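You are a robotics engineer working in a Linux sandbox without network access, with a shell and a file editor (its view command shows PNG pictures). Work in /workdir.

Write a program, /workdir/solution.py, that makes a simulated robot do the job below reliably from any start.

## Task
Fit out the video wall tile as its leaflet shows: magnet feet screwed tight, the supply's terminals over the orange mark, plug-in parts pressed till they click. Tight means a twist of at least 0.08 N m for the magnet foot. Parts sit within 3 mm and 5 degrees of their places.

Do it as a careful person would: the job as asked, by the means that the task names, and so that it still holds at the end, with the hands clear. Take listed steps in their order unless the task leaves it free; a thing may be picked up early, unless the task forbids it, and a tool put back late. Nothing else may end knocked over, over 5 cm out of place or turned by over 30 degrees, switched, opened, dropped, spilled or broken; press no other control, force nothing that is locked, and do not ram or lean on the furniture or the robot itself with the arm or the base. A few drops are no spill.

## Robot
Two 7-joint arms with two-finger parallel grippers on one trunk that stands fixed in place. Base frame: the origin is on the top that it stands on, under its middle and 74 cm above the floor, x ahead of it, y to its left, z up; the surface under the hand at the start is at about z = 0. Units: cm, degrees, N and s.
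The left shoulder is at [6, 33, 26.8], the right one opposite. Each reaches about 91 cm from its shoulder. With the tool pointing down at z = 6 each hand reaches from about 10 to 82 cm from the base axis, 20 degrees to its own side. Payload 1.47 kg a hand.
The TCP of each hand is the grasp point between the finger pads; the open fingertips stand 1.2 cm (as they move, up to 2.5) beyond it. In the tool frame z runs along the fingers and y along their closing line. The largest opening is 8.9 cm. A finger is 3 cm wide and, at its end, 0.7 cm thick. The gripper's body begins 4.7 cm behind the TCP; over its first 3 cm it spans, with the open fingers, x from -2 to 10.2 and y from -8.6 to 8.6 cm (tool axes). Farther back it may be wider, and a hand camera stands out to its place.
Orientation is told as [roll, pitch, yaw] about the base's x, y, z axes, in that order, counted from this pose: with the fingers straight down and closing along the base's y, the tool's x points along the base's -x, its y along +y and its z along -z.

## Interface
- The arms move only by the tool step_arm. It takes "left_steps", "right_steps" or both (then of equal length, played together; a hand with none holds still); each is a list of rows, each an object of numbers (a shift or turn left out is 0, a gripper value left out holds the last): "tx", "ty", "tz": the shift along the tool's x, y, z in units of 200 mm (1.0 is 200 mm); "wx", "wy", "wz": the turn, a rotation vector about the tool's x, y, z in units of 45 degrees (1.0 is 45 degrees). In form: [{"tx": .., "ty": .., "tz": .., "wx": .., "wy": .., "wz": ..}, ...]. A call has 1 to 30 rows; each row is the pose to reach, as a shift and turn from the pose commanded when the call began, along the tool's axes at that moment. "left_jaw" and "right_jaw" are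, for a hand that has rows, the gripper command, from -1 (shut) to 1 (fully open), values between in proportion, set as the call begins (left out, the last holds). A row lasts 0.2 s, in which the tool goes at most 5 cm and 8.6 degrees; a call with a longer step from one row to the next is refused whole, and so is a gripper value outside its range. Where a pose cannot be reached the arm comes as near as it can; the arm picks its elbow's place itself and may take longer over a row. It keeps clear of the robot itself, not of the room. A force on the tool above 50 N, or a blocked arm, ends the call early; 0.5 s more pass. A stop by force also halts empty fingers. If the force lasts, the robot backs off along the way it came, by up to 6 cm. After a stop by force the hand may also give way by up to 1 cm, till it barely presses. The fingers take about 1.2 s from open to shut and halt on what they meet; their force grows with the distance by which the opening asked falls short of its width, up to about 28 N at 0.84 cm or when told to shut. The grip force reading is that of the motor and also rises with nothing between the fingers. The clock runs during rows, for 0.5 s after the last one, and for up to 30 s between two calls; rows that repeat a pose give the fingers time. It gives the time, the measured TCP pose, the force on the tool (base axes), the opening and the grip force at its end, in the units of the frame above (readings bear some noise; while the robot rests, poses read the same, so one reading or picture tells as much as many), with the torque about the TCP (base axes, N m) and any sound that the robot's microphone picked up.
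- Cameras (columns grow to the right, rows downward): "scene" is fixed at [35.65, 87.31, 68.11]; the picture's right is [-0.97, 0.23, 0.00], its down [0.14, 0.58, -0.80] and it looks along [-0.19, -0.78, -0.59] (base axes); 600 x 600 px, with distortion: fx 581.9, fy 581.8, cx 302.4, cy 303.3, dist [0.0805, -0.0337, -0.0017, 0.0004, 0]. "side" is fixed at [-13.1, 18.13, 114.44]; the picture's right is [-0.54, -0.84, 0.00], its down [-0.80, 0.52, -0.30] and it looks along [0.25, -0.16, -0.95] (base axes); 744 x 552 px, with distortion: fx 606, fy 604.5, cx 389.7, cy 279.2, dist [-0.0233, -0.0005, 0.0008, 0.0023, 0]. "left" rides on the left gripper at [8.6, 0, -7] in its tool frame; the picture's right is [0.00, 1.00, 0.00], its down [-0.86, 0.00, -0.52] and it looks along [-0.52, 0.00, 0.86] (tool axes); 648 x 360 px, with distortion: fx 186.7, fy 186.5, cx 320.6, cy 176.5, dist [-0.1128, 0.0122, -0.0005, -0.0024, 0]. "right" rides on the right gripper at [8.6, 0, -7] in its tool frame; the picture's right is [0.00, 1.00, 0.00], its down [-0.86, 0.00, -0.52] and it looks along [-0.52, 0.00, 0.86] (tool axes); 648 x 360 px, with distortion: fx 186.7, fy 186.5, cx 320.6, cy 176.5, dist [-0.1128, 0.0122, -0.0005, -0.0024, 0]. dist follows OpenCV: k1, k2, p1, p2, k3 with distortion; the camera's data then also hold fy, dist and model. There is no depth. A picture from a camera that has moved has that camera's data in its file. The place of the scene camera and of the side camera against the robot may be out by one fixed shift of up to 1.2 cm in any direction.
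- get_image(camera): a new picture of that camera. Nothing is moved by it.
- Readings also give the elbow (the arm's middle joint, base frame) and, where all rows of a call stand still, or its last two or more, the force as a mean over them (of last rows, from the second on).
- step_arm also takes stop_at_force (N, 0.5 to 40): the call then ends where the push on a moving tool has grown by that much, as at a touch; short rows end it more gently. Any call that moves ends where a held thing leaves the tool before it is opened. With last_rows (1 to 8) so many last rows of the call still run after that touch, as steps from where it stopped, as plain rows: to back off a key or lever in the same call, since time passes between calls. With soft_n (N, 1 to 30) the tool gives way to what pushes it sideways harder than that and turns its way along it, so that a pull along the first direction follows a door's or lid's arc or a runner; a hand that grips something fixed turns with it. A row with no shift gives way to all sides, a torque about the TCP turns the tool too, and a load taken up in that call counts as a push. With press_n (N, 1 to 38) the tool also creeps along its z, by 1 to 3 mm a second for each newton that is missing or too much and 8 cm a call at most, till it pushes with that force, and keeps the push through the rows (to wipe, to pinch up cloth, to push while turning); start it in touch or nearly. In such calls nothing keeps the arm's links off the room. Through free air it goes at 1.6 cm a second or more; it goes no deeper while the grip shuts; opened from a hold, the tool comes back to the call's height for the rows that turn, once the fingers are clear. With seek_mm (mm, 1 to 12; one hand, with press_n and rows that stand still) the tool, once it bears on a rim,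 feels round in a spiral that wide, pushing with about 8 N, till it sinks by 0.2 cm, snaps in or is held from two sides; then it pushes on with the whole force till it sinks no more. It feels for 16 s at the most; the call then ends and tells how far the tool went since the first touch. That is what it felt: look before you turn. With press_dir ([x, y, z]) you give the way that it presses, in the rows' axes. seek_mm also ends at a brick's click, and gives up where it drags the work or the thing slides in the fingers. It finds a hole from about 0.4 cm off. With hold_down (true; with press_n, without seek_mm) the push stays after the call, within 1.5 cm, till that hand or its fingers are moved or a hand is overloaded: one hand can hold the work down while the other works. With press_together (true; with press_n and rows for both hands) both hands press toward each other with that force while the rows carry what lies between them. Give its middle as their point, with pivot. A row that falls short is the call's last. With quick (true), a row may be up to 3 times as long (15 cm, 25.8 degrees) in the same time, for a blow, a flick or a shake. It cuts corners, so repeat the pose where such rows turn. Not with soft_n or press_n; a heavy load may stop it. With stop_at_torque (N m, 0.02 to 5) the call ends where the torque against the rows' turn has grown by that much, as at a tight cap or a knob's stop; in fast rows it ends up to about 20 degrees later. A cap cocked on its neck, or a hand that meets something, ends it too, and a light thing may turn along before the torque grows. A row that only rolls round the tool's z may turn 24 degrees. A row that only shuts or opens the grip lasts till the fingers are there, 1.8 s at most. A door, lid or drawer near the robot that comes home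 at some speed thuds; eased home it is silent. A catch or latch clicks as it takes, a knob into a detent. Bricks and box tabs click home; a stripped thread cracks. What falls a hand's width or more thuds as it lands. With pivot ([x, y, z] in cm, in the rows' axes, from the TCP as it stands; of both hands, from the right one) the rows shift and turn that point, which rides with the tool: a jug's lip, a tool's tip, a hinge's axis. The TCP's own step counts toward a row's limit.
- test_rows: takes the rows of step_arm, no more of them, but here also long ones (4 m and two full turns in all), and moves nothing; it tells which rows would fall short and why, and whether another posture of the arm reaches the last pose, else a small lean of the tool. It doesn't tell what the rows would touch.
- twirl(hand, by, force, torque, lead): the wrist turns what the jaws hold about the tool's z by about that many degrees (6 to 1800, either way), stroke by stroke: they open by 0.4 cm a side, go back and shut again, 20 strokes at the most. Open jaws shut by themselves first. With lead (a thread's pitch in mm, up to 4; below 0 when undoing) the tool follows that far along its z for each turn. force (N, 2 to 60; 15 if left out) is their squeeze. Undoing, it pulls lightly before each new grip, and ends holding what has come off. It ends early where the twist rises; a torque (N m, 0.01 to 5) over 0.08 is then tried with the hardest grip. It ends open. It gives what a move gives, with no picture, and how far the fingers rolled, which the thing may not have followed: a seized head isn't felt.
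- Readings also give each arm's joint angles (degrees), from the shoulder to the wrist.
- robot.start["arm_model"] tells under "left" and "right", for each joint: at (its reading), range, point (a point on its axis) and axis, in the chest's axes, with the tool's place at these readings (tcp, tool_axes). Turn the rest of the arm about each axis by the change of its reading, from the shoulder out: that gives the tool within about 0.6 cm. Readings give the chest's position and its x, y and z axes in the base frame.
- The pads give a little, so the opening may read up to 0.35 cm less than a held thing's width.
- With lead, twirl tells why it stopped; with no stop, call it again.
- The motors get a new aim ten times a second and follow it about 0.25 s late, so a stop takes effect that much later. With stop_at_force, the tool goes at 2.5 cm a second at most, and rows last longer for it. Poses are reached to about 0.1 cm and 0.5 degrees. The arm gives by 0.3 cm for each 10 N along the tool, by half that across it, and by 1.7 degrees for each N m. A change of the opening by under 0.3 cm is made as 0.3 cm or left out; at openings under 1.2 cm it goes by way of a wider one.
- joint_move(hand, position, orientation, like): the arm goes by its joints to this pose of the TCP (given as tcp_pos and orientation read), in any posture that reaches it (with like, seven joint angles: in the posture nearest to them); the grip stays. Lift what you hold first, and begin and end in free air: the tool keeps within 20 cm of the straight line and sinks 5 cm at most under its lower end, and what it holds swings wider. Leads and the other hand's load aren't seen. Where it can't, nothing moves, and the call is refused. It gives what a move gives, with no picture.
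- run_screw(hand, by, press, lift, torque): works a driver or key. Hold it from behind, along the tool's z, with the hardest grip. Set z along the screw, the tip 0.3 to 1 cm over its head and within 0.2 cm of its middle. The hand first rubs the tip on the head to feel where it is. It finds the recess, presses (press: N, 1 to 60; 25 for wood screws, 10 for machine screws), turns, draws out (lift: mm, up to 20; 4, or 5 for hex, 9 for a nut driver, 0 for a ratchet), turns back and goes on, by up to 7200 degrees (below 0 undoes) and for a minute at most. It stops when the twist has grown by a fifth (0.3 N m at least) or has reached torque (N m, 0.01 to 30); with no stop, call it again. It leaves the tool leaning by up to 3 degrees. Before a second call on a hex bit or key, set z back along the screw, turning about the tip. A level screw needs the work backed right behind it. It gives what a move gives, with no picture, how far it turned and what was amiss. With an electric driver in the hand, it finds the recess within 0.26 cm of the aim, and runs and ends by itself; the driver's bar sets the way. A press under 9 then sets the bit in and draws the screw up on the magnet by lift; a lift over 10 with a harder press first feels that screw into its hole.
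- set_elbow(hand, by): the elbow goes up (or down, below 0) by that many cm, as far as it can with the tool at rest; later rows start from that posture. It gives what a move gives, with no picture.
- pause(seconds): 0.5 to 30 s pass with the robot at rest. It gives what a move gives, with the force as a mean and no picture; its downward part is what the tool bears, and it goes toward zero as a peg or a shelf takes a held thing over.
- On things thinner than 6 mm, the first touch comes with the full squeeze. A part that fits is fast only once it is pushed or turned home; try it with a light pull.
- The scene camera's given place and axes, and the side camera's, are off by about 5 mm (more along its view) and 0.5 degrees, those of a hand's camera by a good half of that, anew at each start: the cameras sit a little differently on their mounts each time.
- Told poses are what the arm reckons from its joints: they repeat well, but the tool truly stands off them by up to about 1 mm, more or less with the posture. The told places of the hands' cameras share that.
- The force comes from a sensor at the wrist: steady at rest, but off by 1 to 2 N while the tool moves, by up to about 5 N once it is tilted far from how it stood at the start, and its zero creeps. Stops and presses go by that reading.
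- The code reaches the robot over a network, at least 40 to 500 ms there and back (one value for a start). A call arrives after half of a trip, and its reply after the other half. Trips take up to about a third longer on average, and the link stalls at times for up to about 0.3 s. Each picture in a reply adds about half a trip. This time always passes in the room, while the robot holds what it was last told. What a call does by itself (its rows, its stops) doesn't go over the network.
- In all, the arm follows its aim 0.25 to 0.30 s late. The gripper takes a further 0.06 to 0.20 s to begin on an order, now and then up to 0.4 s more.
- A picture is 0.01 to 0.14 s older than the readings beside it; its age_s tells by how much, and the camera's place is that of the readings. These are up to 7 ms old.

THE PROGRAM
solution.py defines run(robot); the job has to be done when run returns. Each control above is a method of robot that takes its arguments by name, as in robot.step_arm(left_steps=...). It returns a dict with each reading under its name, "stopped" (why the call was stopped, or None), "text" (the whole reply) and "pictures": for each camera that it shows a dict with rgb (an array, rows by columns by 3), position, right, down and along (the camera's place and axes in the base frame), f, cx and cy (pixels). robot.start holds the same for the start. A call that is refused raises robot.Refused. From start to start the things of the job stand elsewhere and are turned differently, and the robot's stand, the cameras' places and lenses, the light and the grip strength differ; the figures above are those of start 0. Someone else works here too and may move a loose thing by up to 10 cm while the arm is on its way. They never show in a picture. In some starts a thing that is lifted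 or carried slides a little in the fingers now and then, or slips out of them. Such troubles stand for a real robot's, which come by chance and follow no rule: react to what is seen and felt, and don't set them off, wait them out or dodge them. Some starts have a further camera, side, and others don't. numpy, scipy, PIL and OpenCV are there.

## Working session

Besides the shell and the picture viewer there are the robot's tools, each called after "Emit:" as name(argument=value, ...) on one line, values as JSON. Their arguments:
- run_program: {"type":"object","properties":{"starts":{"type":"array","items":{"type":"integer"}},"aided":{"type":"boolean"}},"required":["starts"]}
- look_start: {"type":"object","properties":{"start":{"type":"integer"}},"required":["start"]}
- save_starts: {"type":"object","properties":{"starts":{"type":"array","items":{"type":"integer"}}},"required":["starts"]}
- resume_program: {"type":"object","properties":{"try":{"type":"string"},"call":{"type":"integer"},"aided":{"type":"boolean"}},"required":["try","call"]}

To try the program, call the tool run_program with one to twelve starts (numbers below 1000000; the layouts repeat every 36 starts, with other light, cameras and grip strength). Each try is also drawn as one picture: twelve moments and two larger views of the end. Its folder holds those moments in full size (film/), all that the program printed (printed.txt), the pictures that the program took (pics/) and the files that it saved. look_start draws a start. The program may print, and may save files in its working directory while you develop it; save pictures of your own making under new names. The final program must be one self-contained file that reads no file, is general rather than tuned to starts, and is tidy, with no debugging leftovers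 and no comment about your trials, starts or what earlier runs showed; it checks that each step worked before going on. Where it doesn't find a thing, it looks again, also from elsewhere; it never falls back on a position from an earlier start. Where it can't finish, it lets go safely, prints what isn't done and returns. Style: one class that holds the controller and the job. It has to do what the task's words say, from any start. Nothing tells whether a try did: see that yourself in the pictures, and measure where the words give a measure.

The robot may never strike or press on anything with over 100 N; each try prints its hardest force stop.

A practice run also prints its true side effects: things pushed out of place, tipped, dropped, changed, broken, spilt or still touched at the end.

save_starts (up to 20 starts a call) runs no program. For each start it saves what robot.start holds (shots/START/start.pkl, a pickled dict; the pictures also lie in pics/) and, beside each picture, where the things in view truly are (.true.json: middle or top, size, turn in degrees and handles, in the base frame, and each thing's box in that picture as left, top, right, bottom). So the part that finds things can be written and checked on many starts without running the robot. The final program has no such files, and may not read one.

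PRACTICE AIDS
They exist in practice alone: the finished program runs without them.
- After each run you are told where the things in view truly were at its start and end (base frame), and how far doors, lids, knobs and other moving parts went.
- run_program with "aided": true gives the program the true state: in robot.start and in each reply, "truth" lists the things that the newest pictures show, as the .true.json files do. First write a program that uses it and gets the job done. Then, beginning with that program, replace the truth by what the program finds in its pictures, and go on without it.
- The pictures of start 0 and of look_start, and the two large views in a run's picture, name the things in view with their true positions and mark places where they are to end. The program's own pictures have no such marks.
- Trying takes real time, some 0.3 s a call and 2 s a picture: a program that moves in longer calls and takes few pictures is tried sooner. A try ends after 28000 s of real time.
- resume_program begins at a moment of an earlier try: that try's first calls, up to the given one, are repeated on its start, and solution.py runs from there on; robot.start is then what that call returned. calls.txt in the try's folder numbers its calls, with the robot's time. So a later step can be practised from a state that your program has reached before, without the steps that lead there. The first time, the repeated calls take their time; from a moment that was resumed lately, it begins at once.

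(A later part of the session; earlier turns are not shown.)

```bash
cd /workdir && cat src/f_motion.py
```

```text
    # ------------------------------------------------------------------ kinematics

    def read_arm(self, hand):
        """The arm's joint axes and spheres, turned back to zero joint angles."""
        model = self.state["arm_model"][hand]
        frame = pose(self.state["chest position"], np.array(self.state["chest axes"]).T)
        directions, points = [], []
        for axis, point, angle in zip(model["axis"], model["point"], model["at"]):
            directions.append(frame[:3, :3] @ unit(axis))
            points.append(carry(frame, point))
            frame = frame @ pose(point) @ pose(turn=rot(axis, -angle)) @ pose(-np.array(point))
        tool = frame @ pose(model["tcp"], Rotation.from_matrix(np.array(model["tool_axes"]).T).as_matrix())
        mirror = np.array([1, 1 if hand == "right" else -1, 1])
        balls = np.array([(*(points[0] + centre * mirror), radius, link) for link, first, last, radius in LINKS
                          for centre in np.linspace(first, last, 2 + (np.linalg.norm(np.subtract(first, last)) > 6))])
        cross = np.array([np.cross(np.eye(3), axis) for axis in directions])
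        return Record(axes=np.array(directions), points=np.array(points), tool=tool, cross=cross,
                      limits=np.array(model["range"]), balls=balls[:, :4], links=balls[:, 4].astype(int))

    def link_frames(self, hand, joints):
        arm = self.arms[hand]
        angles = np.radians(np.atleast_2d(joints))[..., None, None]
        steps = np.zeros(angles.shape[:2] + (4, 4))
        steps[..., :3, :3] = np.eye(3) + np.sin(angles) * arm.cross + (1 - np.cos(angles)) * (arm.cross @ arm.cross)
        steps[..., :3, 3] = arm.points - (steps[..., :3, :3] @ arm.points[..., None])[..., 0]
        steps[..., 3, 3] = 1
        frames = np.tile(np.eye(4), (len(steps), 8, 1, 1))
        for joint in range(7):
            frames[:, joint + 1] = frames[:, joint] @ steps[:, joint]
        return frames

    def forward(self, hand, joints):
        return self.link_frames(hand, joints)[:, 7] @ self.arms[hand].tool

    def inverse(self, hand, goals, joints, swivel=1.0):
        """Joint angles for tool poses, from seeds; also tells which were reached within the joints' ranges."""
        arm = self.arms[hand]
        goals = np.broadcast_to(goals, (len(joints), 4, 4))
        joints, missed = np.array(joints, float), np.ones(len(joints))
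        mobility = np.array([1, 1, swivel, 1, 1, 1, 1])
        busy = np.arange(len(joints))
        for _ in range(30):
            frames = self.link_frames(hand, joints[busy])
            tool = frames[:, 7] @ arm.tool
            turn = goals[busy, :3, :3] @ tool[:, :3, :3].transpose(0, 2, 1)
            error = np.c_[(goals[busy, :3, 3] - tool[:, :3, 3]) / 30, Rotation.from_matrix(turn).as_rotvec()]
            missed[busy] = np.linalg.norm(error, axis=1)
            direction = (frames[:, :7, :3, :3] @ arm.axes[..., None])[..., 0]
            point = (frames[:, :7, :3, :3] @ arm.points[..., None])[..., 0] + frames[:, :7, :3, 3]
            lever = np.cross(direction, tool[:, None, :3, 3] - point) / 30
            jacobian = np.concatenate([lever, direction], 2) * mobility[:, None]
            error *= np.minimum(1, 0.6 / np.maximum(missed[busy], 1e-9))[:, None]
            square = jacobian.transpose(0, 2, 1) @ jacobian + 0.002 * np.eye(6)
            joints[busy] += np.degrees((jacobian @ np.linalg.solve(square, error[..., None]))[..., 0]) * mobility
            joints[busy, :6] = np.clip(joints[busy, :6], arm.limits[:6, 0] + 4, arm.limits[:6, 1] - 4)
            busy = busy[missed[busy] > 1e-3]
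            if not len(busy):
                break
        joints[:, 6] = (joints[:, 6] + 180) % 360 - 180
        return joints, (missed < 3e-3) & (np.abs(joints[:, 6]) < arm.limits[6, 1] - 12)

    def postures(self, hand, goals):
        """Elbow-up joint angles for tool poses; close to the arm's own foot, with the wrist flipped over."""
        arm, goals = self.arms[hand], np.reshape(goals, (-1, 4, 4))
        sense = np.sign(arm.axes[0, 2])

        def solve(seeds, targets):
            unrolled = self.forward(hand, seeds)[:, :3, :3].transpose(0, 2, 1) @ targets[:, :3, :3]
            seeds[:, 6] = sense * np.degrees(np.arctan2(unrolled[:, 1, 0] - unrolled[:, 0, 1],
                                                        unrolled[:, 0, 0] + unrolled[:, 1, 1]))
            return self.inverse(hand, targets, seeds, 0.12)

        wrist = goals[:, :3, 3] - 24.7 * goals[:, :3, 2] - arm.points[0]
        bearing, reach, still = sense * heading(wrist.T), np.hypot(wrist[:, 0], wrist[:, 1]), np.zeros(len(goals))
        joints, reached = solve(np.c_[bearing, np.interp(reach, (20, 70), (-45, 50)), still,
                                      np.interp(reach, (20, 70), (165, 60)), still, still + 65, still], goals)
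        strain = np.where(reached, self.strain(joints), 99)
        for swivel in np.array([50, 70, 92]) * (1 if hand == "right" else -1):
            near = np.flatnonzero((reach < 26) & (strain > 2))
            if len(near):
                seeds = np.tile([1.1 * swivel, -20, -swivel, 158, 145 * np.sign(swivel), -33, 0], (len(near), 1))
                seeds[:, 0] += bearing[near]
                flipped, found = solve(seeds, goals[near])
                found &= self.strain(flipped) < strain[near]
                joints[near[found]], strain[near[found]] = flipped[found], self.strain(flipped)[found]
        return joints, strain < 99

    def home_postures(self, hand):
        """Where an arm waits: high and out to its own side, or turned to the back to leave all the room."""
        turns = [rot("z", bearing if hand == "left" else -bearing) for bearing in (60, 160)]
        return self.postures(hand, [pose(self.arms[hand].points[0] + turn @ (reach, 0, 12), turn @ rot("z", 180) @ DOWN)
                                    for turn, reach in zip(turns, (34, 42))])[0]

    def strain(self, joints):
        """How awkward postures are: near a joint's end, stretched out or with a straight wrist."""
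        folded = np.maximum(-50 - np.atleast_2d(joints)[:, 1], 0) / 8
        joints = np.abs(np.atleast_2d(joints))
        return (np.maximum(joints[:, 6] - 125, 0) / 35 + np.maximum(joints[:, 3] - 160, 0) / 15
                + np.maximum(55 - joints[:, 3], 0) / 20 + np.maximum(30 - joints[:, 5], 0) / 15
                + joints[:, 2] / 90 + np.clip(joints[:, 4] - 90, 0, 20) / 40 + np.maximum(joints[:, 4] - 150, 0) / 15
                + folded)

    # ------------------------------------------------------------------ clearance

    def hand_spheres(self, hand, width=None):
        """Spheres in the tool frame of the gripper at an opening, or else of it as it is and of what it holds."""
        balls = [finger_spheres(self.width(hand) if width is None else width), HAND_BODY + (0, 0, 0, 0.4)]
        part = self.held[hand] if width is None else None
        if part is not None:
            own = part.kind.balls
            balls.append(np.c_[carry(part.in_hand, own[:, :3]), own[:, 3]])
        return np.vstack(balls)

    def arm_spheres(self, hand, joints, width=None):
        """Centres, radii and link numbers of all spheres of an arm; the hand counts as link 7."""
        arm, own = self.arms[hand], self.hand_spheres(hand, width)
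        points = np.vstack([arm.balls[:, :3], carry(arm.tool, own[:, :3])])
        links = np.r_[arm.links, [7] * len(own)]
        frames = self.link_frames(hand, joints)[:, links]
        centres = (frames[..., :3, :3] @ points[..., None])[..., 0] + frames[..., :3, 3]
        return centres, np.r_[arm.balls[:, 3], own[:, 3]], links

    def arm_clearance(self, hand, joints, other, width=None):
        """Gap between an arm and the other one."""
        centres, radii, links = self.arm_spheres(hand, joints, width)
        return sphere_gaps(centres[:, links >= 2], radii[links >= 2], *self.arm_spheres(OTHER[hand], other)[:2])

    def robot_clearance(self, hand, joints, width=None, other=None):
        """Gap between an arm and itself, the trunk and the other arm (at its present or at given joint angles)."""
        centres, radii, links = self.arm_spheres(hand, joints, width)
        moving, outer, inner = links >= 2, links >= 5, links <= 2
        return np.minimum.reduce([
            self.arm_clearance(hand, joints, self.joints(OTHER[hand]) if other is None else other, width),
            sphere_gaps(centres[:, moving], radii[moving], TRUNK[:, :3], TRUNK[:, 3]),
            sphere_gaps(centres[:, outer], radii[outer], centres[:, inner], radii[inner])])

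    def room_clearance(self, hand, joints, blocks, width=None):
        centres, radii, links = self.arm_spheres(hand, joints, width)
        moving = links >= 3
        return (box_distances(centres[:, moving], blocks) - (radii + (links < 7))[moving]).min(axis=1)

    def clearance(self, hand, joints, blocks, width=None, other=None):
        return np.minimum(self.room_clearance(hand, joints, blocks, width),
                          self.robot_clearance(hand, joints, width, other))

    def room(self):
        """The wall behind the leaflet, the leaflet and the neighbour's work."""
        if self.tile is None:
            return [block(np.eye(4), (42, -200, 0), (200, 200, 27)), block(np.eye(4), (62, -200, 0), (200, 200, 200))]
        return [block(self.tile, (36.3, -200, 0), (200, 200, 200)),
                block(self.leaflet @ LEAFLET_LEAN, (-0.2, -21.3, 0), (1, 21.3, 30.8)),
                block(self.leaflet, (10, -17, 0), (20, 17, 17)), block(self.tile, (-10.9, 45.8, 0), (0, 57, 1.2)),
                block(self.tile, (-8, 49.5, 0), (8.5, 57, 3.5)), block(self.tile, (-25, 57.5, 0), (40, 200, 13)),
                block(self.tile, (14, 57.5, 0), (40, 200, 27))]

    def obstacles(self):
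        """What a travelling arm keeps away from."""
        blocks = self.room() + [block(np.eye(4), (-200, -200, -50), (200, 200, 3))]
        return blocks + ([] if self.tile is None else [block(self.tile, (-13.5, -13.5, 0), (13.5, 13.5, 5.5))])

    # ------------------------------------------------------------------ moving

    def joints(self, hand):
        return np.array(self.state[hand + "_joint angles"], float)

    def tool(self, hand):
        turn = Rotation.from_euler("xyz", self.state[hand + "_orientation"], degrees=True).as_matrix()
        return pose(self.state[hand + "_tcp_pos"], turn @ DOWN)

    def width(self, hand):
        return float(self.state[hand + "_width"])

    def force(self, hand):
        return np.array(self.state[hand + "_wrist_force"], float)

    def call(self, name, **arguments):
        self.state = getattr(self.robot, name)(**arguments)
        return self.state

    def rows(self, hand, goal, speed, turn_speed=7.5):
        """Rows of a straight move from the measured pose; speeds are per row."""
        step = inv(self.tool(hand)) @ goal
        shift, turn = step[:3, 3], Rotation.from_matrix(step[:3, :3]).as_rotvec(degrees=True)
        count = int(np.clip(np.ceil(max(np.linalg.norm(shift) / speed, np.linalg.norm(turn) / turn_speed)), 1, 28))
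        values = np.r_[shift / 20, turn / 45]
        return [dict(zip(("tx", "ty", "tz", "wx", "wy", "wz"), map(float, values * row / count)))
                for row in range(1, count + 1)]

    def glide(self, hand, goal, speed=3.0, opening=None, **options):
        """A straight move; tells whether the tool arrived."""
        options[hand + "_steps"] = self.rows(hand, goal, speed)
        if opening is not None:
            options[hand + "_jaw"] = float(np.clip(2 * opening / OPEN - 1, -1, 1))
        stopped = self.call("step_arm", **options)["stopped"]
        distance, angle = gap(self.tool(hand), goal)
        return not stopped and distance < 0.3 and angle < 2

    def can_glide(self, hand, *goals):
        steps = [self.rows(hand, goal, np.inf, np.inf)[-1] for goal in goals]
        return "fall short" not in self.robot.test_rows(**{hand + "_steps": steps})["text"]

    def set_jaws(self, hand, opening):
        self.call("step_arm", **{hand + "_steps": [{}], hand + "_jaw": float(np.clip(2 * opening / OPEN - 1, -1, 1))})

    def route(self, hand, goal, blocks):
        """Postures to pass through on straight lines in joint space, or None."""
        start = self.joints(hand)
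        ends = self.clearance(hand, np.array([start, goal]), blocks)

        def clear(first, second):
            line = np.linspace(first, second, 3 + int(np.abs((second - first) * (1, 1, .5, .7, .4, .4, .2)).max() / 2.5))
            line = line[1:-1]
            tools = self.forward(hand, np.vstack([line, start, goal]))
            away = [np.linalg.norm(tools[:-2, :3, 3] - end[:3, 3], axis=1) for end in tools[-2:]]
            need = np.minimum.reduce([np.full(len(line), 2.2), ends[0] - 0.5 + 0.15 * away[0],
                                      ends[1] - 0.5 + 0.15 * away[1]])
            return (all((self.clearance(hand, line[first_row::4], blocks) >= need[first_row::4]).all()
                        for first_row in range(min(4, len(line)))) and (tools[:-2, 2, 2] < 0.3).all())

        if clear(start, goal):
            return [goal]
        raised = [pose((0, 0, up)) @ tool for tool in self.forward(hand, np.array([start, goal])) for up in (6, 14)]
        lifted, reached = self.inverse(hand, np.array(raised), np.repeat([start, goal], 2, axis=0))
        share = self.random.uniform(-0.15, 1.15, (260, 1))
        extra = start + share * (goal - start) + self.random.normal(size=(260, 7)) * (22, 18, 6, 18, 12, 16, 50)
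        limits = self.arms[hand].limits
        nodes = np.vstack([lifted[reached], np.clip(extra, limits[:, 0] + 12, limits[:, 1] - 8)])
        nodes = nodes[self.clearance(hand, nodes, blocks) > 2.2][:70]
        nodes = np.vstack([start, goal, nodes])
        length = np.linalg.norm((nodes[:, None] - nodes) * (1, 1, 1, 1, .6, .6, .3), axis=2) + 25
        checked = set()
        for _ in range(400):
            cost, before = csgraph.dijkstra(length, indices=0, return_predecessors=True)
            if cost[1] > 1e4:
                break
            path = [1]
            while path[-1]:
                path.append(before[path[-1]])
            for leg in zip(path[1:], path):
                if leg not in checked and not clear(*nodes[list(leg)]):
                    length[leg] = length[leg[::-1]] = 1e5
                    break
                checked.add(leg)
            else:
                return list(nodes[path[-2::-1]])
        return None

    def hop(self, hand, first, second, goal=None):
        """Goes by the joints, in halves where the tool would swing far off the straight line."""
        line = self.forward(hand, np.linspace(first, second, 9))
        places = line[:, :3, 3]
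        swing = np.linalg.norm(places - np.linspace(places[0], places[-1], 9), axis=1).max()
        if swing > 12 or places[:, 2].min() < min(places[0, 2], places[-1, 2]) - 3:
            middle = (first + second) / 2
            return self.hop(hand, first, middle) and self.hop(hand, middle, second, goal)
        goal = line[-1] if goal is None else goal
        angles = Rotation.from_matrix(goal[:3, :3] @ DOWN).as_euler("xyz", degrees=True)
        try:
            reply = self.call("joint_move", hand=hand, position=goal[:3, 3].tolist(), orientation=angles.tolist(),
                              like=second.tolist())
        except self.robot.Refused as refusal:
            self.log("refused", hand, goal[:3, 3], second, refusal)
            return False
        if reply["stopped"] or np.abs(self.joints(hand) - second).max() > 12:
            self.log("hop off", hand, reply["stopped"], self.joints(hand), second)
        return not reply["stopped"] and gap(self.tool(hand), goal)[0] < 1

    def travel(self, hand, joints, goal=None):
        """Takes an arm to a posture through free air."""
        for _ in range(3):
            path = self.route(hand, joints, self.obstacles())
            if path and all(self.hop(hand, self.joints(hand), node, goal if node is path[-1] else None)
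                            for node in path):
                return True
        return False

    def waits_at(self, hand):
        """The home posture that an arm is in, if any."""
        return [home for home in self.homes[hand] if np.abs(self.joints(hand) - home).max() < 10]

    def go(self, hand, joints, goal=None):
        """Travels once the other arm has made way."""
        other = OTHER[hand]
        lower = self.inverse(hand, self.forward(hand, joints) @ inv(HOVER), [joints])[0]
        homes = self.waits_at(other) + list(self.homes[other])
        home = max(homes, key=lambda home: min(self.arm_clearance(hand, np.vstack([joints, lower]), home).min(), 5))
        return (np.abs(self.joints(other) - home).max() < 10 or self.travel(other, home)) and self.travel(hand, joints, goal)
```

```bash
cd /workdir && cat src/b_vision.py
```

```text
# ---------------------------------------------------------------------- shapes and how they look

def tone(rgb):
    """Two hue values that shade hardly changes, and brightness."""
    red, green, blue = np.moveaxis(np.asarray(rgb, np.float32), -1, 0)
    total = red + green + blue + 30
    return np.stack([3 * (red - green) / total, 1.5 * (red + green - 2 * blue) / total, np.sqrt(total / 400)], -1)


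def is_table(tones):
    return (tones[..., 0] < -0.18) & (tones[..., 0] > -0.6) & (tones[..., 1] > -0.4) & (tones[..., 1] < 0.05)


PALETTE = dict(table=(100, 150, 148), white=(190, 192, 186), silver=(152, 157, 152), grey=(105, 105, 108),
               steel=(80, 104, 104), dark=(68, 69, 69), black=(35, 36, 36), red=(186, 70, 64), orange=(210, 125, 62),
               yellow=(205, 168, 57), gold=(148, 128, 62), blue=(60, 100, 165), green=(45, 77, 56))
TONES = {name: tone(rgb) for name, rgb in PALETTE.items()}
LEVEL = 1.2


def prisms(colour, outline, low, high, taper, at):
    """Convex solids: an outline drawn up from low to high at each of some places."""
    return [(colour, np.c_[outline + place, np.full(len(outline), low)],
             np.c_[outline * taper + place, np.full(len(outline), high)]) for place in np.reshape(at, (-1, 2))]


def slab(colour, half_x, half_y, low, high, at=(0, 0)):
    return prisms(colour, np.array([(1, 1), (-1, 1), (-1, -1), (1, -1)]) * (half_x, half_y), low, high, 1, at)


def drum(colour, radius, low, high, at=(0, 0), taper=1.0):
    angles = np.linspace(0, 2 * np.pi, 24 if radius > 0.5 else 12, endpoint=False)
    return prisms(colour, np.c_[np.cos(angles), np.sin(angles)] * radius * 1.005, low, high, taper, at)


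def mirrored(x, y):
    return sorted({(x, y), (-x, y), (x, -y), (-x, -y)})


def both(x, y):
    return (x, y), (x, -y)


def shape(*groups, spacing=0.3):
    """Faces and edge samples of a thing made of convex solids. Solids without a colour only hide others."""
    solids = [solid for group in groups for solid in group]
    normals, offsets, starts, samples = [], [], [], []
    for index, (colour, lower, upper) in enumerate(solids):
        first, count = len(normals), len(lower)
        sides = unit(np.cross(np.roll(lower, -1, 0) - lower, upper - lower))
        normals += [*sides, (0, 0, -1), (0, 0, 1)]
        offsets += [*(sides * lower).sum(1), -lower[0, 2], upper[0, 2]]
        starts.append(first)
        for side in range(count if colour else 0):
            for start, end, face in ((lower[side], lower[(side + 1) % count], count),
                                     (upper[side], upper[(side + 1) % count], count + 1),
                                     (lower[side], upper[side], (side - 1) % count)):
                pieces = int(np.ceil(np.linalg.norm(end - start) / spacing - 0.2))
                samples += [(*(start + (end - start) * (piece + 0.5) / pieces), *(end - start) / pieces,
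                             index, first + side, first + face) for piece in range(pieces)]
    samples, corners = np.reshape(samples, (-1, 9)), np.vstack([np.vstack(solid[1:]) for solid in solids])
    return Record(normals=np.float32(normals), offsets=np.float32(offsets), starts=starts, corners=corners,
                  points=samples[:, :3], tangents=samples[:, 3:6], owners=samples[:, 6].astype(int),
                  faces=samples[:, 7:].astype(int), middle=(corners.min(0) + corners.max(0)) / 2,
                  radius=np.linalg.norm(np.ptp(corners, axis=0)) / 2,
                  boxes=[(lower.min(0), upper.max(0)) for _, lower, upper in solids if upper[0, 2] > lower[0, 2] + 0.05],
                  tones=np.array([TONES.get(solid[0], (np.nan,) * 3) for solid in solids] + [(np.nan,) * 3]))


def cast(body, eye, points):
    """The first solid on each ray from the eye through a point (or -1), and how far along it is met (point = 1)."""
    room = body.offsets - body.normals @ np.float32(eye)
    slope = np.float32(points - eye) @ body.normals.T
    slope[slope == 0] = 1e-9
    meets = room / slope
    enters = np.maximum.reduceat(np.where(slope < 0, meets, -np.inf), body.starts, axis=1)
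    leaves = np.minimum.reduceat(np.where(slope > 0, meets, np.inf), body.starts, axis=1)
    enters[(enters > leaves) | (leaves < 0)] = np.inf
    depth = enters.min(axis=1)
    return np.where(np.isfinite(depth), enters.argmin(axis=1), -1), depth


def gripper_shape(width):
    """What hides things from the hand's own camera, in the tool frame."""
    tip, inner = tip_depth(width), width / 2
    return shape(slab(None, 1.55, 0.4, tip - 4, tip - 0.05, both(0, inner + 0.38)),
                 slab(None, 1.5, 0.4, tip - 4.4, tip - 0.7, both(0, inner + 1.05)),
                 slab(None, 1.8, 3.3, -7, tip - 3.7, both(0, inner + 3.4)), slab(None, 2.7, 5.6, -14, -4.4))


def top_view(body, rest, scale, margin):
    """A body from above, in a square picture: its tones, where it lies, and where it or a margin round it lies."""
    reach = int((np.linalg.norm(carry(rest, body.corners)[:, :2], axis=1).max() + margin) * scale) + 1
    fine = (np.arange(3 * (2 * reach + 1)) - 3 * reach - 1) / (3 * scale)
    points = np.stack([*np.meshgrid(fine, fine), np.zeros((len(fine),) * 2)], -1)
    hit = np.array([cast(body, carry(inv(rest), (0, 0, 300)), carry(inv(rest), row))[0] for row in points])
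    counts = (ndimage.distance_transform_edt(hit < 0) <= 3 * scale * margin) & ((hit < 0) | (body.tones[hit, 2] > 0))
    layers = np.dstack([np.nan_to_num(body.tones[hit]), body.tones[hit, 2] > 0, counts])
    return cv2.resize(np.float32(layers), (2 * reach + 1,) * 2, interpolation=cv2.INTER_AREA)


# ---------------------------------------------------------------------- pictures

def project(view, points):
    """Pixels of base-frame points."""
    local = (points - view.camera[:3, 3]) @ view.camera[:3, :3]
    x, y = np.moveaxis(local[..., :2] / np.maximum(local[..., 2:], 0.01), -1, 0).clip(-4, 4)
    k1, k2, p1, p2, k3 = view.lens
    square = x * x + y * y
    gain = 1 + square * (k1 + square * (k2 + square * k3))
    return np.stack([x * gain + 2 * p1 * x * y + p2 * (square + 2 * x * x),
                     y * gain + p1 * (square + 2 * y * y) + 2 * p2 * x * y], -1) * view.focal + view.centre


def sample(image, pixels):
    pixels = np.float32(pixels)
    return cv2.remap(image, pixels[..., 0], pixels[..., 1], cv2.INTER_LINEAR, borderMode=cv2.BORDER_REPLICATE)


def visible(view, points):
    """Which points lie in the picture with no part of the robot or the leaflet before them."""
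    pixels = project(view, points)
    shown = ((pixels > 5) & (pixels < view.size - 6)).all(-1)
    eye = view.camera[:3, 3]
    for body, place in view.screens:
        shown[shown] = cast(body, carry(inv(place), eye), carry(inv(place), points[shown]))[1] > 0.98
    sight, to_balls = np.float32(points[shown] - eye), np.float32(view.balls[:, :3] - eye)
    along = unit(sight).astype(np.float32) @ to_balls.T
    shown[shown] = ~(((to_balls ** 2).sum(1) - along ** 2 < view.balls[:, 3] ** 2) & (along > 0)
                     & (along < np.linalg.norm(sight, axis=1)[:, None])).any(1)
    return shown


def find_edges(view, body, place, reach):
    """Looks for the body's outlines in a picture, up to reach pixels to either side of where they should be."""
    eye = carry(inv(place), view.camera[:3, 3])
    normals = body.normals[body.faces]
    facing = (normals * (body.points - eye)[:, None]).sum(-1) < 0
    kept = np.flatnonzero(facing[:, 0] != facing[:, 1])
    kept = kept[visible(view, carry(place, body.points[kept]))]
    points, tangents = body.points[kept], body.tangents[kept]
    outward = unit(np.cross(tangents, points - eye)) * np.linalg.norm(points - eye, axis=1)[:, None] / view.focal[0]
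    outward *= np.sign((outward * normals[kept].sum(1)).sum(1))[:, None]
    inner, outer = cast(body, eye, points - outward)[0], cast(body, eye, points + outward)[0]
    clear = (inner == body.owners[kept]) & (body.tones[inner] != body.tones[outer]).any(1)
    clear &= (outer < 0) | np.isfinite(body.tones[outer, 0])
    if clear.sum() < 4:
        return None
    points, tangents, outward, inner, outer = (values[clear] for values in (points, tangents, outward, inner, outer))
    pixels = project(view, carry(place, points))
    along = (project(view, carry(place, points + 0.1 * tangents)) - pixels) * 10
    across = unit(along[:, ::-1] * (1, -1))
    across *= np.sign((across * (project(view, carry(place, points + outward)) - pixels)).sum(1))[:, None]
    steps = np.arange(-reach - 1.25, reach + 1.3, 0.5)
    profile = np.mean([sample(view.tones, (pixels + shift * along)[:, None] + across[:, None] * steps[:, None])
                       for shift in (-0.33, 0, 0.33)], axis=0)
    behind = sample(view.tones, (pixels + across * (reach + 1.5))[:, None])[:, 0]
    contrast = body.tones[inner] - np.where(outer[:, None] < 0, behind, body.tones[outer])
    slope = ((profile[:, :-3] - profile[:, 3:]) * unit(contrast)[:, None]).sum(-1)
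    steps = steps[:-3] + 0.75
    best = (slope * (1 - 0.3 * (steps / reach) ** 2))[:, 1:-1].argmax(1) + 1
    before, peak, after = (slope[np.arange(len(best)), best + shift] for shift in (-1, 0, 1))
    offset = steps[best] + np.clip(0.25 * (before - after) / np.minimum(before - 2 * peak + after, -1e-6), -0.5, 0.5)
    return Record(view=view, points=points, across=across, goal=(pixels * across).sum(1) + offset, offset=offset,
                  length=np.minimum(np.linalg.norm(along, axis=1), 5), owners=inner,
                  trust=np.clip((peak - 0.02) / 0.08, 0, 1) * (np.maximum(before, after) < 1.1 * peak))


def align(body, place, views, freedom, turned=np.eye(3), reaches=(4, 3, 2, 1.5)):
    """Moves a body till its outlines lie on the pictures' edges.

    freedom says how far it may shift along and turn about the axes `turned`. Returns the pose and the
    share of the outline that was found.
    """
    frame = pose(carry(place, body.middle), turned)
    scale = np.r_[freedom[:3], np.radians(freedom[3:])]
    amount, support = np.zeros(6), 0.0

    def moved(by):
        return frame @ twist(by * scale) @ inv(frame) @ place

    def misses(by):
        now = moved(by)
        return np.concatenate([(project(edge.view, carry(now, edge.points)) * edge.across).sum(1) - edge.goal
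                               for edge in edges])

    for reach in reaches:
        edges = [edge for edge in (find_edges(view, body, moved(amount), reach) for view in views) if edge]
        if not edges:
            return place, 0.0
        trust, length = (np.concatenate([getattr(edge, name) for edge in edges]) for name in ("trust", "length"))
        miss = misses(amount)
        jacobian = np.column_stack([(misses(amount + nudge) - miss) / 0.01 for nudge in 0.01 * np.eye(6)])
        for spread in (0.6 * reach, 0.4 * reach, 0.3 * reach, 0.3 * reach):
            weighted = jacobian.T * trust * length / (1 + (miss / spread) ** 2)
            change = -np.linalg.solve(weighted @ jacobian + np.eye(6), weighted @ miss + amount)
            amount, miss = amount + change, miss + jacobian @ change
        support = float(np.average(trust * (np.abs(miss) < 1), weights=length))
    return moved(amount), support


def backdrop(eye, known, points):
    """The tones that the table and the known things would show through some points, and how high they lie."""
    tones, depth = np.tile(TONES["table"], (len(points), 1)), np.full(len(points), np.inf)
    rays = unit(points - eye)
    for thing in known:
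        near = np.flatnonzero(np.linalg.norm(np.cross(rays, middle(thing) - eye), axis=1) < thing.body.radius)
        hit, met = cast(thing.body, carry(inv(thing.place), eye), carry(inv(thing.place), points[near]))
        front = (met < depth[near]) & (thing.body.tones[hit, 2] > 0)
        tones[near[front]], depth[near[front]] = thing.body.tones[hit[front]], met[front]
    return tones, np.where(np.isfinite(depth), eye[2] + (points[:, 2] - eye[2]) * np.minimum(depth, 9), 0)


def scan(view, known, centre, size, within=None):
    """A level square of a picture: how it differs from what the table and the known things alone would show."""
    eye, corner = view.camera[:3, 3], np.array(centre[:2]) - size / 2
    steps = (np.arange(5 * size) + 0.5) / 5
    points = np.stack([*np.meshgrid(corner[0] + steps, corner[1] + steps), np.full((5 * size,) * 2, LEVEL)], -1)
    coarse = points[2::5, 2::5].reshape(-1, 3)
    distance = np.linalg.norm(coarse - eye, axis=1)
    shown = (((eye[2] - LEVEL) / distance) ** 3 > 0.25) & visible(view, coarse) & (within is None or within(coarse))
    shown = cv2.resize(np.float32(shown).reshape(size, size), (5 * size,) * 2) > 0.7
    expected, surface = backdrop(eye, known, points.reshape(-1, 3))
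    expected = cv2.GaussianBlur(expected.reshape(points.shape), (0, 0), 0.8)
    return Record(view=view, corner=corner, size=size, expected=expected, surface=surface.reshape(shown.shape),
                  change=(sample(view.tones, project(view, points)) - expected) * shown[..., None])


def search(patch, rest, least):
    """Places in a scan that look like a thing at rest, each with a score and with how much of the scan it explains."""
    eye, pad = patch.view.camera[:3, 3], len(rest.picture) // 2
    change, expected = (cv2.copyMakeBorder(
        cv2.resize(layer, (patch.size * rest.scale,) * 2, interpolation=cv2.INTER_AREA), *[pad] * 4, border)
        for layer, border in ((patch.change, cv2.BORDER_CONSTANT), (patch.expected, cv2.BORDER_REPLICATE)))
    mixed, energy = np.dstack([change, -(change * expected).sum(-1)]), (change ** 2).sum(-1)
    zoom = (eye[2] - LEVEL) / (eye[2] - rest.height)
    turned = np.array([cv2.warpAffine(rest.picture, cv2.getRotationMatrix2D((pad, pad), -yaw, zoom),
                                      rest.picture.shape[:2]) for yaw in rest.yaws])
    contrast = (turned[..., :3] ** 2).sum() / len(turned) + cv2.matchTemplate(
        np.dstack([expected, (expected ** 2).sum(-1)]),
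        (turned[..., :4] * turned[..., 3:4]).mean(0) * np.float32([-2, -2, -2, 1]), cv2.TM_CCORR)
    overlaps = [cv2.matchTemplate(mixed, layers[..., :4].copy(), cv2.TM_CCORR) for layers in turned]
    scores = [2 * overlap / (cv2.matchTemplate(energy + 0.004, layers[..., 4].copy(), cv2.TM_CCORR) + contrast)
              for overlap, layers in zip(overlaps, turned)]
    best, finds = np.max(scores, axis=0), []
    for row, column in np.argwhere((best == ndimage.maximum_filter(best, pad)) & (best > least)):
        turn = np.argmax([score[row, column] for score in scores])
        ground = patch.surface[row * 5 // rest.scale, column * 5 // rest.scale]
        point = np.r_[patch.corner + (np.array([column, row]) + 0.5) / rest.scale, LEVEL]
        point += (eye - point) * (ground + rest.height - LEVEL) / (eye[2] - LEVEL)
        finds.append(Record(kind=rest.kind, rest=rest, body=rest.body, view=patch.view, score=best[row, column],
                            gain=(2 * overlaps[turn] - contrast)[row, column] / rest.scale ** 2,
                            place=flat(*point[:2], ground, rest.yaws[turn]) @ rest.pose))
    return sorted(finds, key=lambda find: -find.score)


def middle(thing):
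    return carry(thing.place, thing.body.middle)


def blocks_of(things):
    return [block(thing.place, *box) for thing in things for box in thing.body.boxes]


def likeness(view, body, place, known):
    """How well a picture shows the body at a place, and not round it: 1 at best, 0 if it is hidden."""
    eye, centre = view.camera[:3, 3], carry(place, body.middle)
    facing = axes(np.cross(view.camera[:3, 1], centre - eye), centre - eye)
    steps = np.linspace(-1, 1, int(np.clip(14 * body.radius, 36, 64))) * (body.radius + 0.7)
    grid = centre + np.stack(np.meshgrid(steps, steps), -1) @ facing[:, :2].T
    points = grid.reshape(-1, 3)
    hit, depth = cast(body, carry(inv(place), eye), carry(inv(place), points))
    shown = visible(view, eye + (points - eye) * np.minimum(depth, 1)[:, None])
    away, nearest = ndimage.distance_transform_edt((hit < 0).reshape(grid.shape[:2]), steps[1] - steps[0],
                                                   return_indices=True)
    wanted = body.tones[hit.reshape(away.shape)[tuple(nearest)].ravel()]
    shown &= wanted[:, 2] > 0
    inside, around = shown & (hit >= 0), shown & (away.ravel() > 0.15) & (away.ravel() < 0.8)
    if inside.sum() < 0.35 * (hit >= 0).sum() or around.sum() < 10:
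        return 0.0
    seen, ground = sample(view.tones, project(view, grid)).reshape(-1, 3), backdrop(eye, known, points)[0]
    ground += np.median((seen - ground)[around], axis=0)
    seen, wanted = seen - ground, wanted - ground
    contrast = (wanted ** 2).sum(1)
    agreement = np.maximum(2 * (seen * wanted).sum(1) / ((seen ** 2).sum(1) + contrast + 1e-3), 0)
    weight = contrast / (contrast + 0.03) + 1e-6
    return float(np.average(agreement[inside], weights=weight[inside])
                 * (1 - np.average(agreement[around] ** 2, weights=weight[around])))
```

```bash
cd /workdir && cat src/g_look.py src/h_find.py src/i_plan.py
```

```text
    # ------------------------------------------------------------------ looking

    def viewpoint(self, hand, joints, other, tool=None):
        """A hand camera's place and what hides things from it, with the arms in the given postures."""
        tool = self.forward(hand, joints)[0] if tool is None else tool
        picture = self.robot.start["pictures"][hand]
        own, own_radii, links = self.arm_spheres(hand, joints, OPEN)
        far, far_radii, far_links = self.arm_spheres(OTHER[hand], other, OPEN)
        beyond_fingers = (far_links < 7) | (far_radii > 2.2)
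        balls = np.vstack([np.c_[own[0], own_radii][links < 6], np.c_[far[0], far_radii][beyond_fingers], TRUNK])
        screens = [(gripper_shape(self.width(hand)), tool),
                   (gripper_shape(self.width(OTHER[hand])), self.forward(OTHER[hand], other)[0])]
        if self.leaflet is not None:
            screens.append((LEAFLET, self.leaflet @ LEAFLET_LEAN))
        return Record(hand=hand, tool=tool, camera=tool @ self.cameras[hand].mount, screens=screens, balls=balls,
                      focal=np.array([picture["f"], picture["fy"]]), centre=np.array([picture["cx"], picture["cy"]]),
                      lens=picture["dist"], size=np.array(picture["rgb"].shape[1::-1]))

    def take_picture(self, hand):
        self.call("pause", seconds=0.5)
        return self.robot.get_image(camera=hand)["pictures"][hand]["rgb"]

    def see(self, hand):
        rgb = cv2.GaussianBlur(np.float32(self.take_picture(hand)), (0, 0), 0.5)
        if self.width(hand) > OPEN - 0.05 and len(self.cameras[hand].frames) < 8:
            self.calibrate(hand, rgb)
        view = self.viewpoint(hand, self.joints(hand), self.joints(OTHER[hand]), self.tool(hand))
        view.tones = self.develop(hand, rgb)
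        return view

    def develop(self, hand, rgb):
        """A picture's tones, exposed so that the table has its usual brightness."""
        rgb = rgb * np.float32(self.cameras[hand].gain)
        some = rgb[10:290:4, 80:570:4].reshape(-1, 3)
        table = some[is_table(tone(some))]
        return tone(rgb * (sum(PALETTE["table"]) / np.percentile(table.sum(1), 60) if len(table) > 400 else 1))

    def calibrate(self, hand, rgb):
        """Takes a camera's colour balance from the table and its seat on the hand from the open fingers."""
        camera = self.cameras[hand]
        camera.frames.append(rgb)
        middle = rgb[20:190:3, 150:500:3].reshape(-1, 3)
        camera.table += list(middle[is_table(tone(middle))])
        if len(camera.table) > 200:
            camera.gain = PALETTE["table"] / np.median(camera.table, axis=0)
        view = self.viewpoint(hand, self.joints(hand), self.joints(OTHER[hand]), np.eye(4))
        view.camera, view.screens, view.balls = MOUNT, [], np.zeros((0, 4))
        view.tones = tone(np.mean(camera.frames, axis=0) * camera.gain)
        pads, support = align(OPEN_PADS, np.eye(4), [view], (0.3, 0.3, 0.3, 0.1, 0.1, 0.3),
                              reaches=(12, 8, 5, 3, 2, 1.5))
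        if support > 0.7:
            camera.mount = inv(pads) @ MOUNT

    def look_at(self, point, distance, hands=HANDS, unlike=None):
        """A picture of a point from as steeply above as can be; with unlike, from another side than that view."""
        point, options = np.array(point, float), []
        back = pose(-carry(MOUNT, distance * unit((0, -0.36, 1))))
        tools = np.array([pose(point, rot("z", yaw) @ rot("x", roll) @ rot("y", -lean) @ DOWN) @ back
                          for yaw in range(0, 360, 30)
                          for lean, roll in ((-8, 0), (10, 0), (28, 0), (0, 25), (0, -25))])
        sights = unit((tools @ MOUNT)[:, :3, 3] - point)
        slant = np.degrees(np.arccos(sights[:, 2])) / 15
        if unlike is not None:
            apart = np.degrees(np.arccos(np.clip(sights @ unit(unlike.camera[:3, 3] - point), -1, 1)))
            slant += np.maximum(35 - apart, 0) / 5
        for hand in hands:
            joints, reached = self.postures(hand, tools)
            cost = slant + self.strain(joints) + np.abs(joints - self.joints(hand)).max(1) / 150
            cost += (not self.waits_at(OTHER[hand])) + (self.arm_clearance(hand, joints, self.homes[OTHER[hand]][0]) < 6)
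            reached &= self.clearance(hand, joints, self.obstacles(), other=self.homes[OTHER[hand]][1]) > 1.5
            options += [(cost[index], hand, joints[index]) for index in np.flatnonzero(reached)]
        around = point + [(0, 0, 0), (1.5, 0, 0), (-1.5, 0, 0), (0, 1.5, 0), (0, -1.5, 0)]
        for _, hand, joints in sorted(options, key=lambda option: option[0])[:25]:
            if visible(self.viewpoint(hand, joints, self.homes[OTHER[hand]][1]), around).all() and self.go(hand, joints):
                return self.see(hand)
        return None

    # ------------------------------------------------------------------ finding things

    def find_tile(self):
        """Finds the tile from high up, then measures it and the leaflet from near."""
        for spot in ((32, -15), (32, -40), (32, 10), (32, -65), (32, 35), (50, -15), (15, -15)):
            view = self.look_at((*spot, 0), 44)
            for find in search(scan(view, [], spot, 90), TILE_REST, 0.45)[:2] if view else []:
                near = self.look_at(carry(find.place, (-4, 0, 2)), 30) or view
                place, support = align(TILE, find.place, [near], (1, 1, 0, 0, 0, 6), reaches=(8, 6, 4, 3, 2, 1.5))
                if support > 0.45:
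                    face, support = align(LEAFLET, place @ pose((15.9, 0, 0)) @ LEAFLET_LEAN, [near, view],
                                          (1.5, 1.5, 0, 0, 0, 2), reaches=(12, 8, 5, 3, 2))
                    self.tile, self.leaflet = place, face @ inv(LEAFLET_LEAN)
                    return
        raise Setback("the tile is not to be found")

    def fixed_things(self):
        return [Record(body=TILE, place=self.tile), Record(body=FIXTURE, place=self.tile),
                Record(body=LEAFLET_STAND, place=self.leaflet)] + self.fitted

    def ground_things(self):
        return self.fixed_things() + self.holders

    def on_bench(self, points):
        """Which points lie over this job's part of the table."""
        local = carry(inv(self.tile), points)
        return ((points[:, 0] > -4.8) & (local[:, 0] < 36) & (local[:, 1] > -56) & (local[:, 1] < 52)
                & (np.abs(local[:, :2]).max(1) > 12.5))

    def detect(self, looks, size, kinds, known, least):
        """The things of some kinds in squares of some views. What explains most of a picture is believed first."""
        finds, believed = [], []
        for view, centre in looks:
            patch = scan(view, known, centre, size, self.on_bench)
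            finds += [find for made in kinds for rest in made.rests for find in search(patch, rest, 0.42)]
        for find in sorted(finds, key=lambda find: -find.gain):
            ray = middle(find) + np.outer(np.arange(-2, 3, 0.4), unit(find.view.camera[:3, 3] - middle(find)))
            if (box_distances(ray, blocks_of(believed)).min() > 0.3
                    and all(np.linalg.norm(middle(find) - middle(thing)) > 1.5 for thing in believed)):
                find.place = align(find.body, find.place, [find.view], (0.4, 0.4, 0, 0, 0, 8), reaches=(3, 2, 1.5))[0]
                find.like = likeness(find.view, find.body, find.place, known)
                if find.like > least:
                    believed.append(find)
        return believed

    def survey(self, spots):
        """Looks at spots given in the tile's frame and notes all that lies about."""
        points = [carry(self.tile, (*spot, 0)) for spot in spots]
        looks = [(view, point) for point in points for view in [self.look_at(point, 30)] if view]
        self.holders = self.detect(looks, 44, HOLDERS, self.fixed_things(), 0.65)
        self.loose = self.detect(looks, 44, PARTS, self.ground_things(), 0.57)

    def examine(self, thing):
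        """Finds a part anew in two near views, and how it rests. None if it is not there or not what it seemed."""
        first = self.look_at(middle(thing), 19)
        if first is None:
            return None
        finds = self.detect([(first, middle(thing))], 30, PARTS, self.ground_things(), 0.55)
        finds = [find for find in finds if np.linalg.norm((middle(find) - middle(thing))[:2]) < 11]
        self.loose = finds + [old for old in self.loose if old is not thing
                              and box_distances(middle(old), blocks_of(finds)) > 0.7]
        finds = [find for find in finds if find.kind is thing.kind]
        if not finds:
            return None
        part = min(finds, key=lambda find: np.linalg.norm(middle(find) - middle(thing)))
        second = self.look_at(middle(part), 17, [first.hand], first) or self.look_at(middle(part), 17, unlike=first)
        return part if self.measure(part, [first, second or first]) else None

    def measure(self, part, views):
        """Tries each way that a part may rest against two views, and keeps the one that fits best."""
        def looks_right(body, place):
            return np.mean([likeness(view, body, place, self.ground_things()) for view in views])

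        sight = views[0].camera[:3, 3] - middle(part)
        lowest = carry(part.place, part.body.corners)[:, 2].min()
        shifts = [pose(sight * (height - lowest) / sight[2]) for height in np.arange(0, lowest + 2.5, 0.3)]
        stand = max(shifts, key=lambda shift: likeness(views[1], part.body, shift @ part.place, self.ground_things()))
        stand = stand @ part.place @ inv(part.rest.pose)
        trials = []
        for rest in part.kind.rests:
            for yaw in range(0, rest.period or 1, 90 if rest is part.rest or part.rest.period else 30):
                place, support = align(rest.body, stand @ flat(0, 0, 0, yaw) @ rest.pose, views,
                                       (0.4, 0.4, 0.3, 0, 0, 12 if rest.period else 0), reaches=(5, 3, 2, 1.5))
                trials.append((looks_right(rest.body, place) + support, rest, place))
        level_fit, part.rest, part.place = max(trials, key=lambda trial: trial[0])
        part.body = part.rest.body
        spin = 0 if len(part.kind.turns) > 2 else 10
        tilted, support = align(part.body, part.place, views, (0.2, 0.2, 0.2, 10, 10, spin), part.place[:3, :3])
        if gap(tilted, part.place)[1] > 6 and looks_right(part.body, tilted) + support > level_fit + 0.03:
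            part.place = tilted
        elif (lowest := carry(part.place, part.body.corners)[:, 2].min()) < 0.25:
            part.place = pose((0, 0, -lowest)) @ part.place
        self.note("measured", part.kind.name, part.rest is part.kind.rests[0], middle(part), [round(t[0], 2) for t in trials], gap(tilted, part.place)[1], looks_right(part.body, tilted) + support)
        return level_fit > 1.0

    # ------------------------------------------------------------------ planning

    def surroundings(self, point, without=None):
        """The blocks that a hand at work near a point has to keep off."""
        things = self.ground_things() + [thing for thing in self.loose if thing is not without]
        return self.room() + [item for item in blocks_of(things) if box_distances(point, [item]) < 16]

    def approaches(self, part, place, choices, hands=HANDS):
        """The ways to come down on a part at a place with some grasps, the best first."""
        pairs = [(grasp, turn @ grasp.pose) for grasp in choices for turn in part.kind.turns]
        pairs = [pair for pair in pairs if (place @ pair[1])[2, 2] < -0.65]
        if not pairs:
            return []
        tools, widths = place @ np.array([pair[1] for pair in pairs]), np.array([pair[0].width for pair in pairs])
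        blocks, ways = self.surroundings(place[:3, 3], part), []
        gaps = np.zeros((len(tools), 1 + len(PLAY)))
        for width, (column, play) in itertools.product(set(widths), enumerate((0,) + PLAY)):
            balls, chosen = self.hand_spheres(None, width + play), widths == width
            centres = balls[:, :3] @ tools[chosen, :3, :3].transpose(0, 2, 1) + tools[chosen, None, :3, 3]
            room = np.minimum(box_distances(centres, blocks), centres[..., 2] + 0.7) - balls[:, 3]
            gaps[chosen, column] = np.where((centres[..., 2] - balls[:, 3]).min(1) > 0, room.min(1), -1)
        worth = np.minimum(np.minimum(gaps[:, :1], gaps[:, 1:]), 0.3 * np.array(PLAY))
        free = np.flatnonzero(worth.max(1) > -0.02)
        for hand in hands if len(free) else ():
            low, reached = self.postures(hand, tools[free])
            high, also = self.inverse(hand, tools[free] @ HOVER, low)
            room = np.minimum.reduce([self.robot_clearance(hand, joints, 4, self.homes[OTHER[hand]][1]) for joints in (low, high)]
                                     + [self.room_clearance(hand, joints, self.room(), 4) for joints in (low, high)])
            cost = (np.maximum(self.strain(low), self.strain(high)) + np.maximum(2.5 - room, 0)
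                    + 6 * (0.45 - worth[free].max(1)) + np.degrees(np.arccos(-tools[free, 2, 2].clip(-1, 1))) / 15)
            for row in np.flatnonzero(reached & also & (room > 0.3) & (np.abs(high - low).max(1) < 35)):
                grasp, turned = pairs[free[row]]
                ways.append(Record(hand=hand, grasp=grasp, pose=turned, joints=high[row], cost=cost[row] + grasp.cost,
                                   opening=grasp.width + PLAY[worth[free[row]].argmax()]))
        return sorted(ways, key=lambda way: way.cost)

    def plan(self, part, seats):
        """How to take a part up, and the seat it then goes to, or else the place where it is laid down first."""
        def meant_to(*uses):
            return [grasp for grasp in part.kind.grasps if grasp.use in uses]

        def straight(place):
            plans = [Record(way=way, seat=seat, fit=fit, relay=None, cost=way.cost + fit.cost)
                     for way in self.approaches(part, place, meant_to("fit", "give"))[:60] for seat, fit in fits
                     if (fit.grasp is way.grasp and fit.hand == way.hand
                         or way.grasp.use == "give" and fit.hand != way.hand)]
            return min(plans, key=lambda plan: plan.cost, default=Record(cost=np.inf))

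        fits = list({(id(seat), way.hand, id(way.grasp)): (seat, way) for seat in seats for way in
                     self.approaches(part, self.tile @ seat, meant_to("fit"))[::-1]}.values())
        best, least = straight(part.place), min((fit.cost for _, fit in fits), default=0)
        takes = self.approaches(part, part.place, meant_to("move")) if best.cost > least + 4 else []
        for place in self.free_places(part) if takes else ():
            later = straight(place).cost
            puts = self.approaches(part, place, meant_to("move")) if later < least + 3 else []
            for put in puts:
                way = next((way for way in takes if way.hand == put.hand and way.grasp is put.grasp), None)
                if way and way.cost + put.cost + later + 2 < best.cost:
                    best = Record(way=way, relay=place, cost=way.cost + put.cost + later + 2)
            if best.cost < takes[0].cost + least + 4:
                break
        if np.isinf(best.cost):
            raise Setback("no way to take it to its seat")
        return best

    def free_places(self, part):
        """Poses on the open table where a part may be laid down as it rests now, the handiest first."""
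        points = np.array([(x, y, 0.3) for x in range(6, 62, 2) for y in range(-44, 46, 2)])
        points = points[self.on_bench(points)]
        things = self.ground_things() + [thing for thing in self.loose if thing is not part]
        room = np.minimum(box_distances(points, self.room() + blocks_of(things)),
                          (np.linalg.norm(points[:, None] - TRUNK[:, :3], axis=2) - TRUNK[:, 3]).min(1)) - part.body.radius
        reach = sum(np.abs(np.linalg.norm(points[:, :2] - arm.points[0, :2], axis=1) - 42) for arm in self.arms.values())
        cost = np.where(room > 0.5, reach / 10 - np.minimum(room, 5), np.inf)
        for _ in range(6):
            if np.isinf(cost.min()):
                return
            point = points[cost.argmin()]
            cost[np.linalg.norm(points - point, axis=1) < 8] = np.inf
            for yaw in range(0, part.rest.period or 1, 45) if part.rest.period else (0,):
                yield flat(*point[:2], 0, yaw) @ part.rest.pose

    def meeting(self, giver, fit):
        """Postures in which one hand holds its part out and the other can take it as it is to be fitted."""
        part, taker = self.held[giver], OTHER[giver]
        takes = [part.in_hand @ turn @ fit.grasp.pose for turn in part.kind.turns]
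        across = min(abs(take[1, 1]) for take in takes) + 0.05
        takes = [take for take in takes if abs(take[1, 1]) < across]
        toward = 90 if giver == "right" else -90
        turns = [rot("z", toward + yaw) @ rot("y", -lean) @ DOWN @ rot("z", spin)
                 for yaw in range(-60, 61, 20) for lean in (30, 45, 60, 85) for spin in range(0, 360, 90)]
        points = np.array([(x, y, 13) for x in (22, 30, 38, 46) for y in range(-24, 25, 8)])
        over_tile = np.clip(17 - np.abs(carry(inv(self.tile), points)[:, :2]).max(1), 0, 4) / 4
        pairs = [(pose(point, turn) @ pose(-part.in_hand[:3, 3]), take, extra) for turn in turns for take in takes
                 if (turn @ take[:3, 2])[2] < -0.05 for point, extra in zip(points, over_tile + np.abs(points[:, 1]) / 40)]
        pairs = [pairs[index] for index in self.random.permutation(len(pairs))[:700]]
        gives, takes, cost = (np.array(values) for values in zip(*pairs))
        giving, reached = self.postures(giver, gives)
        taking, also = self.postures(taker, gives @ takes @ STAND_OFF[0])
        closed, near = self.inverse(taker, gives @ takes, taking)
        kept = np.flatnonzero(reached & also & near & (np.abs(closed - taking).max(1) < 25))
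        width, blocks = fit.grasp.width + PLAY[0], self.obstacles()
        room = np.minimum.reduce([self.room_clearance(giver, giving[kept], blocks),
                                  self.clearance(taker, taking[kept], blocks, width, giving[kept]),
                                  self.robot_clearance(giver, giving[kept], None, taking[kept]),
                                  self.room_clearance(taker, closed[kept], blocks, width)])
        cost = (cost[kept] + self.strain(giving[kept]) + self.strain(taking[kept]) + self.strain(closed[kept])
                + np.maximum(3 - room, 0) + np.where(room > 1, 0, np.inf))
        return [Record(give=gives[kept[row]], take=takes[kept[row]], giving=giving[kept[row]], taking=taking[kept[row]],
                       cost=cost[row]) for row in np.argsort(cost)[:4] if np.isfinite(cost[row])]
```

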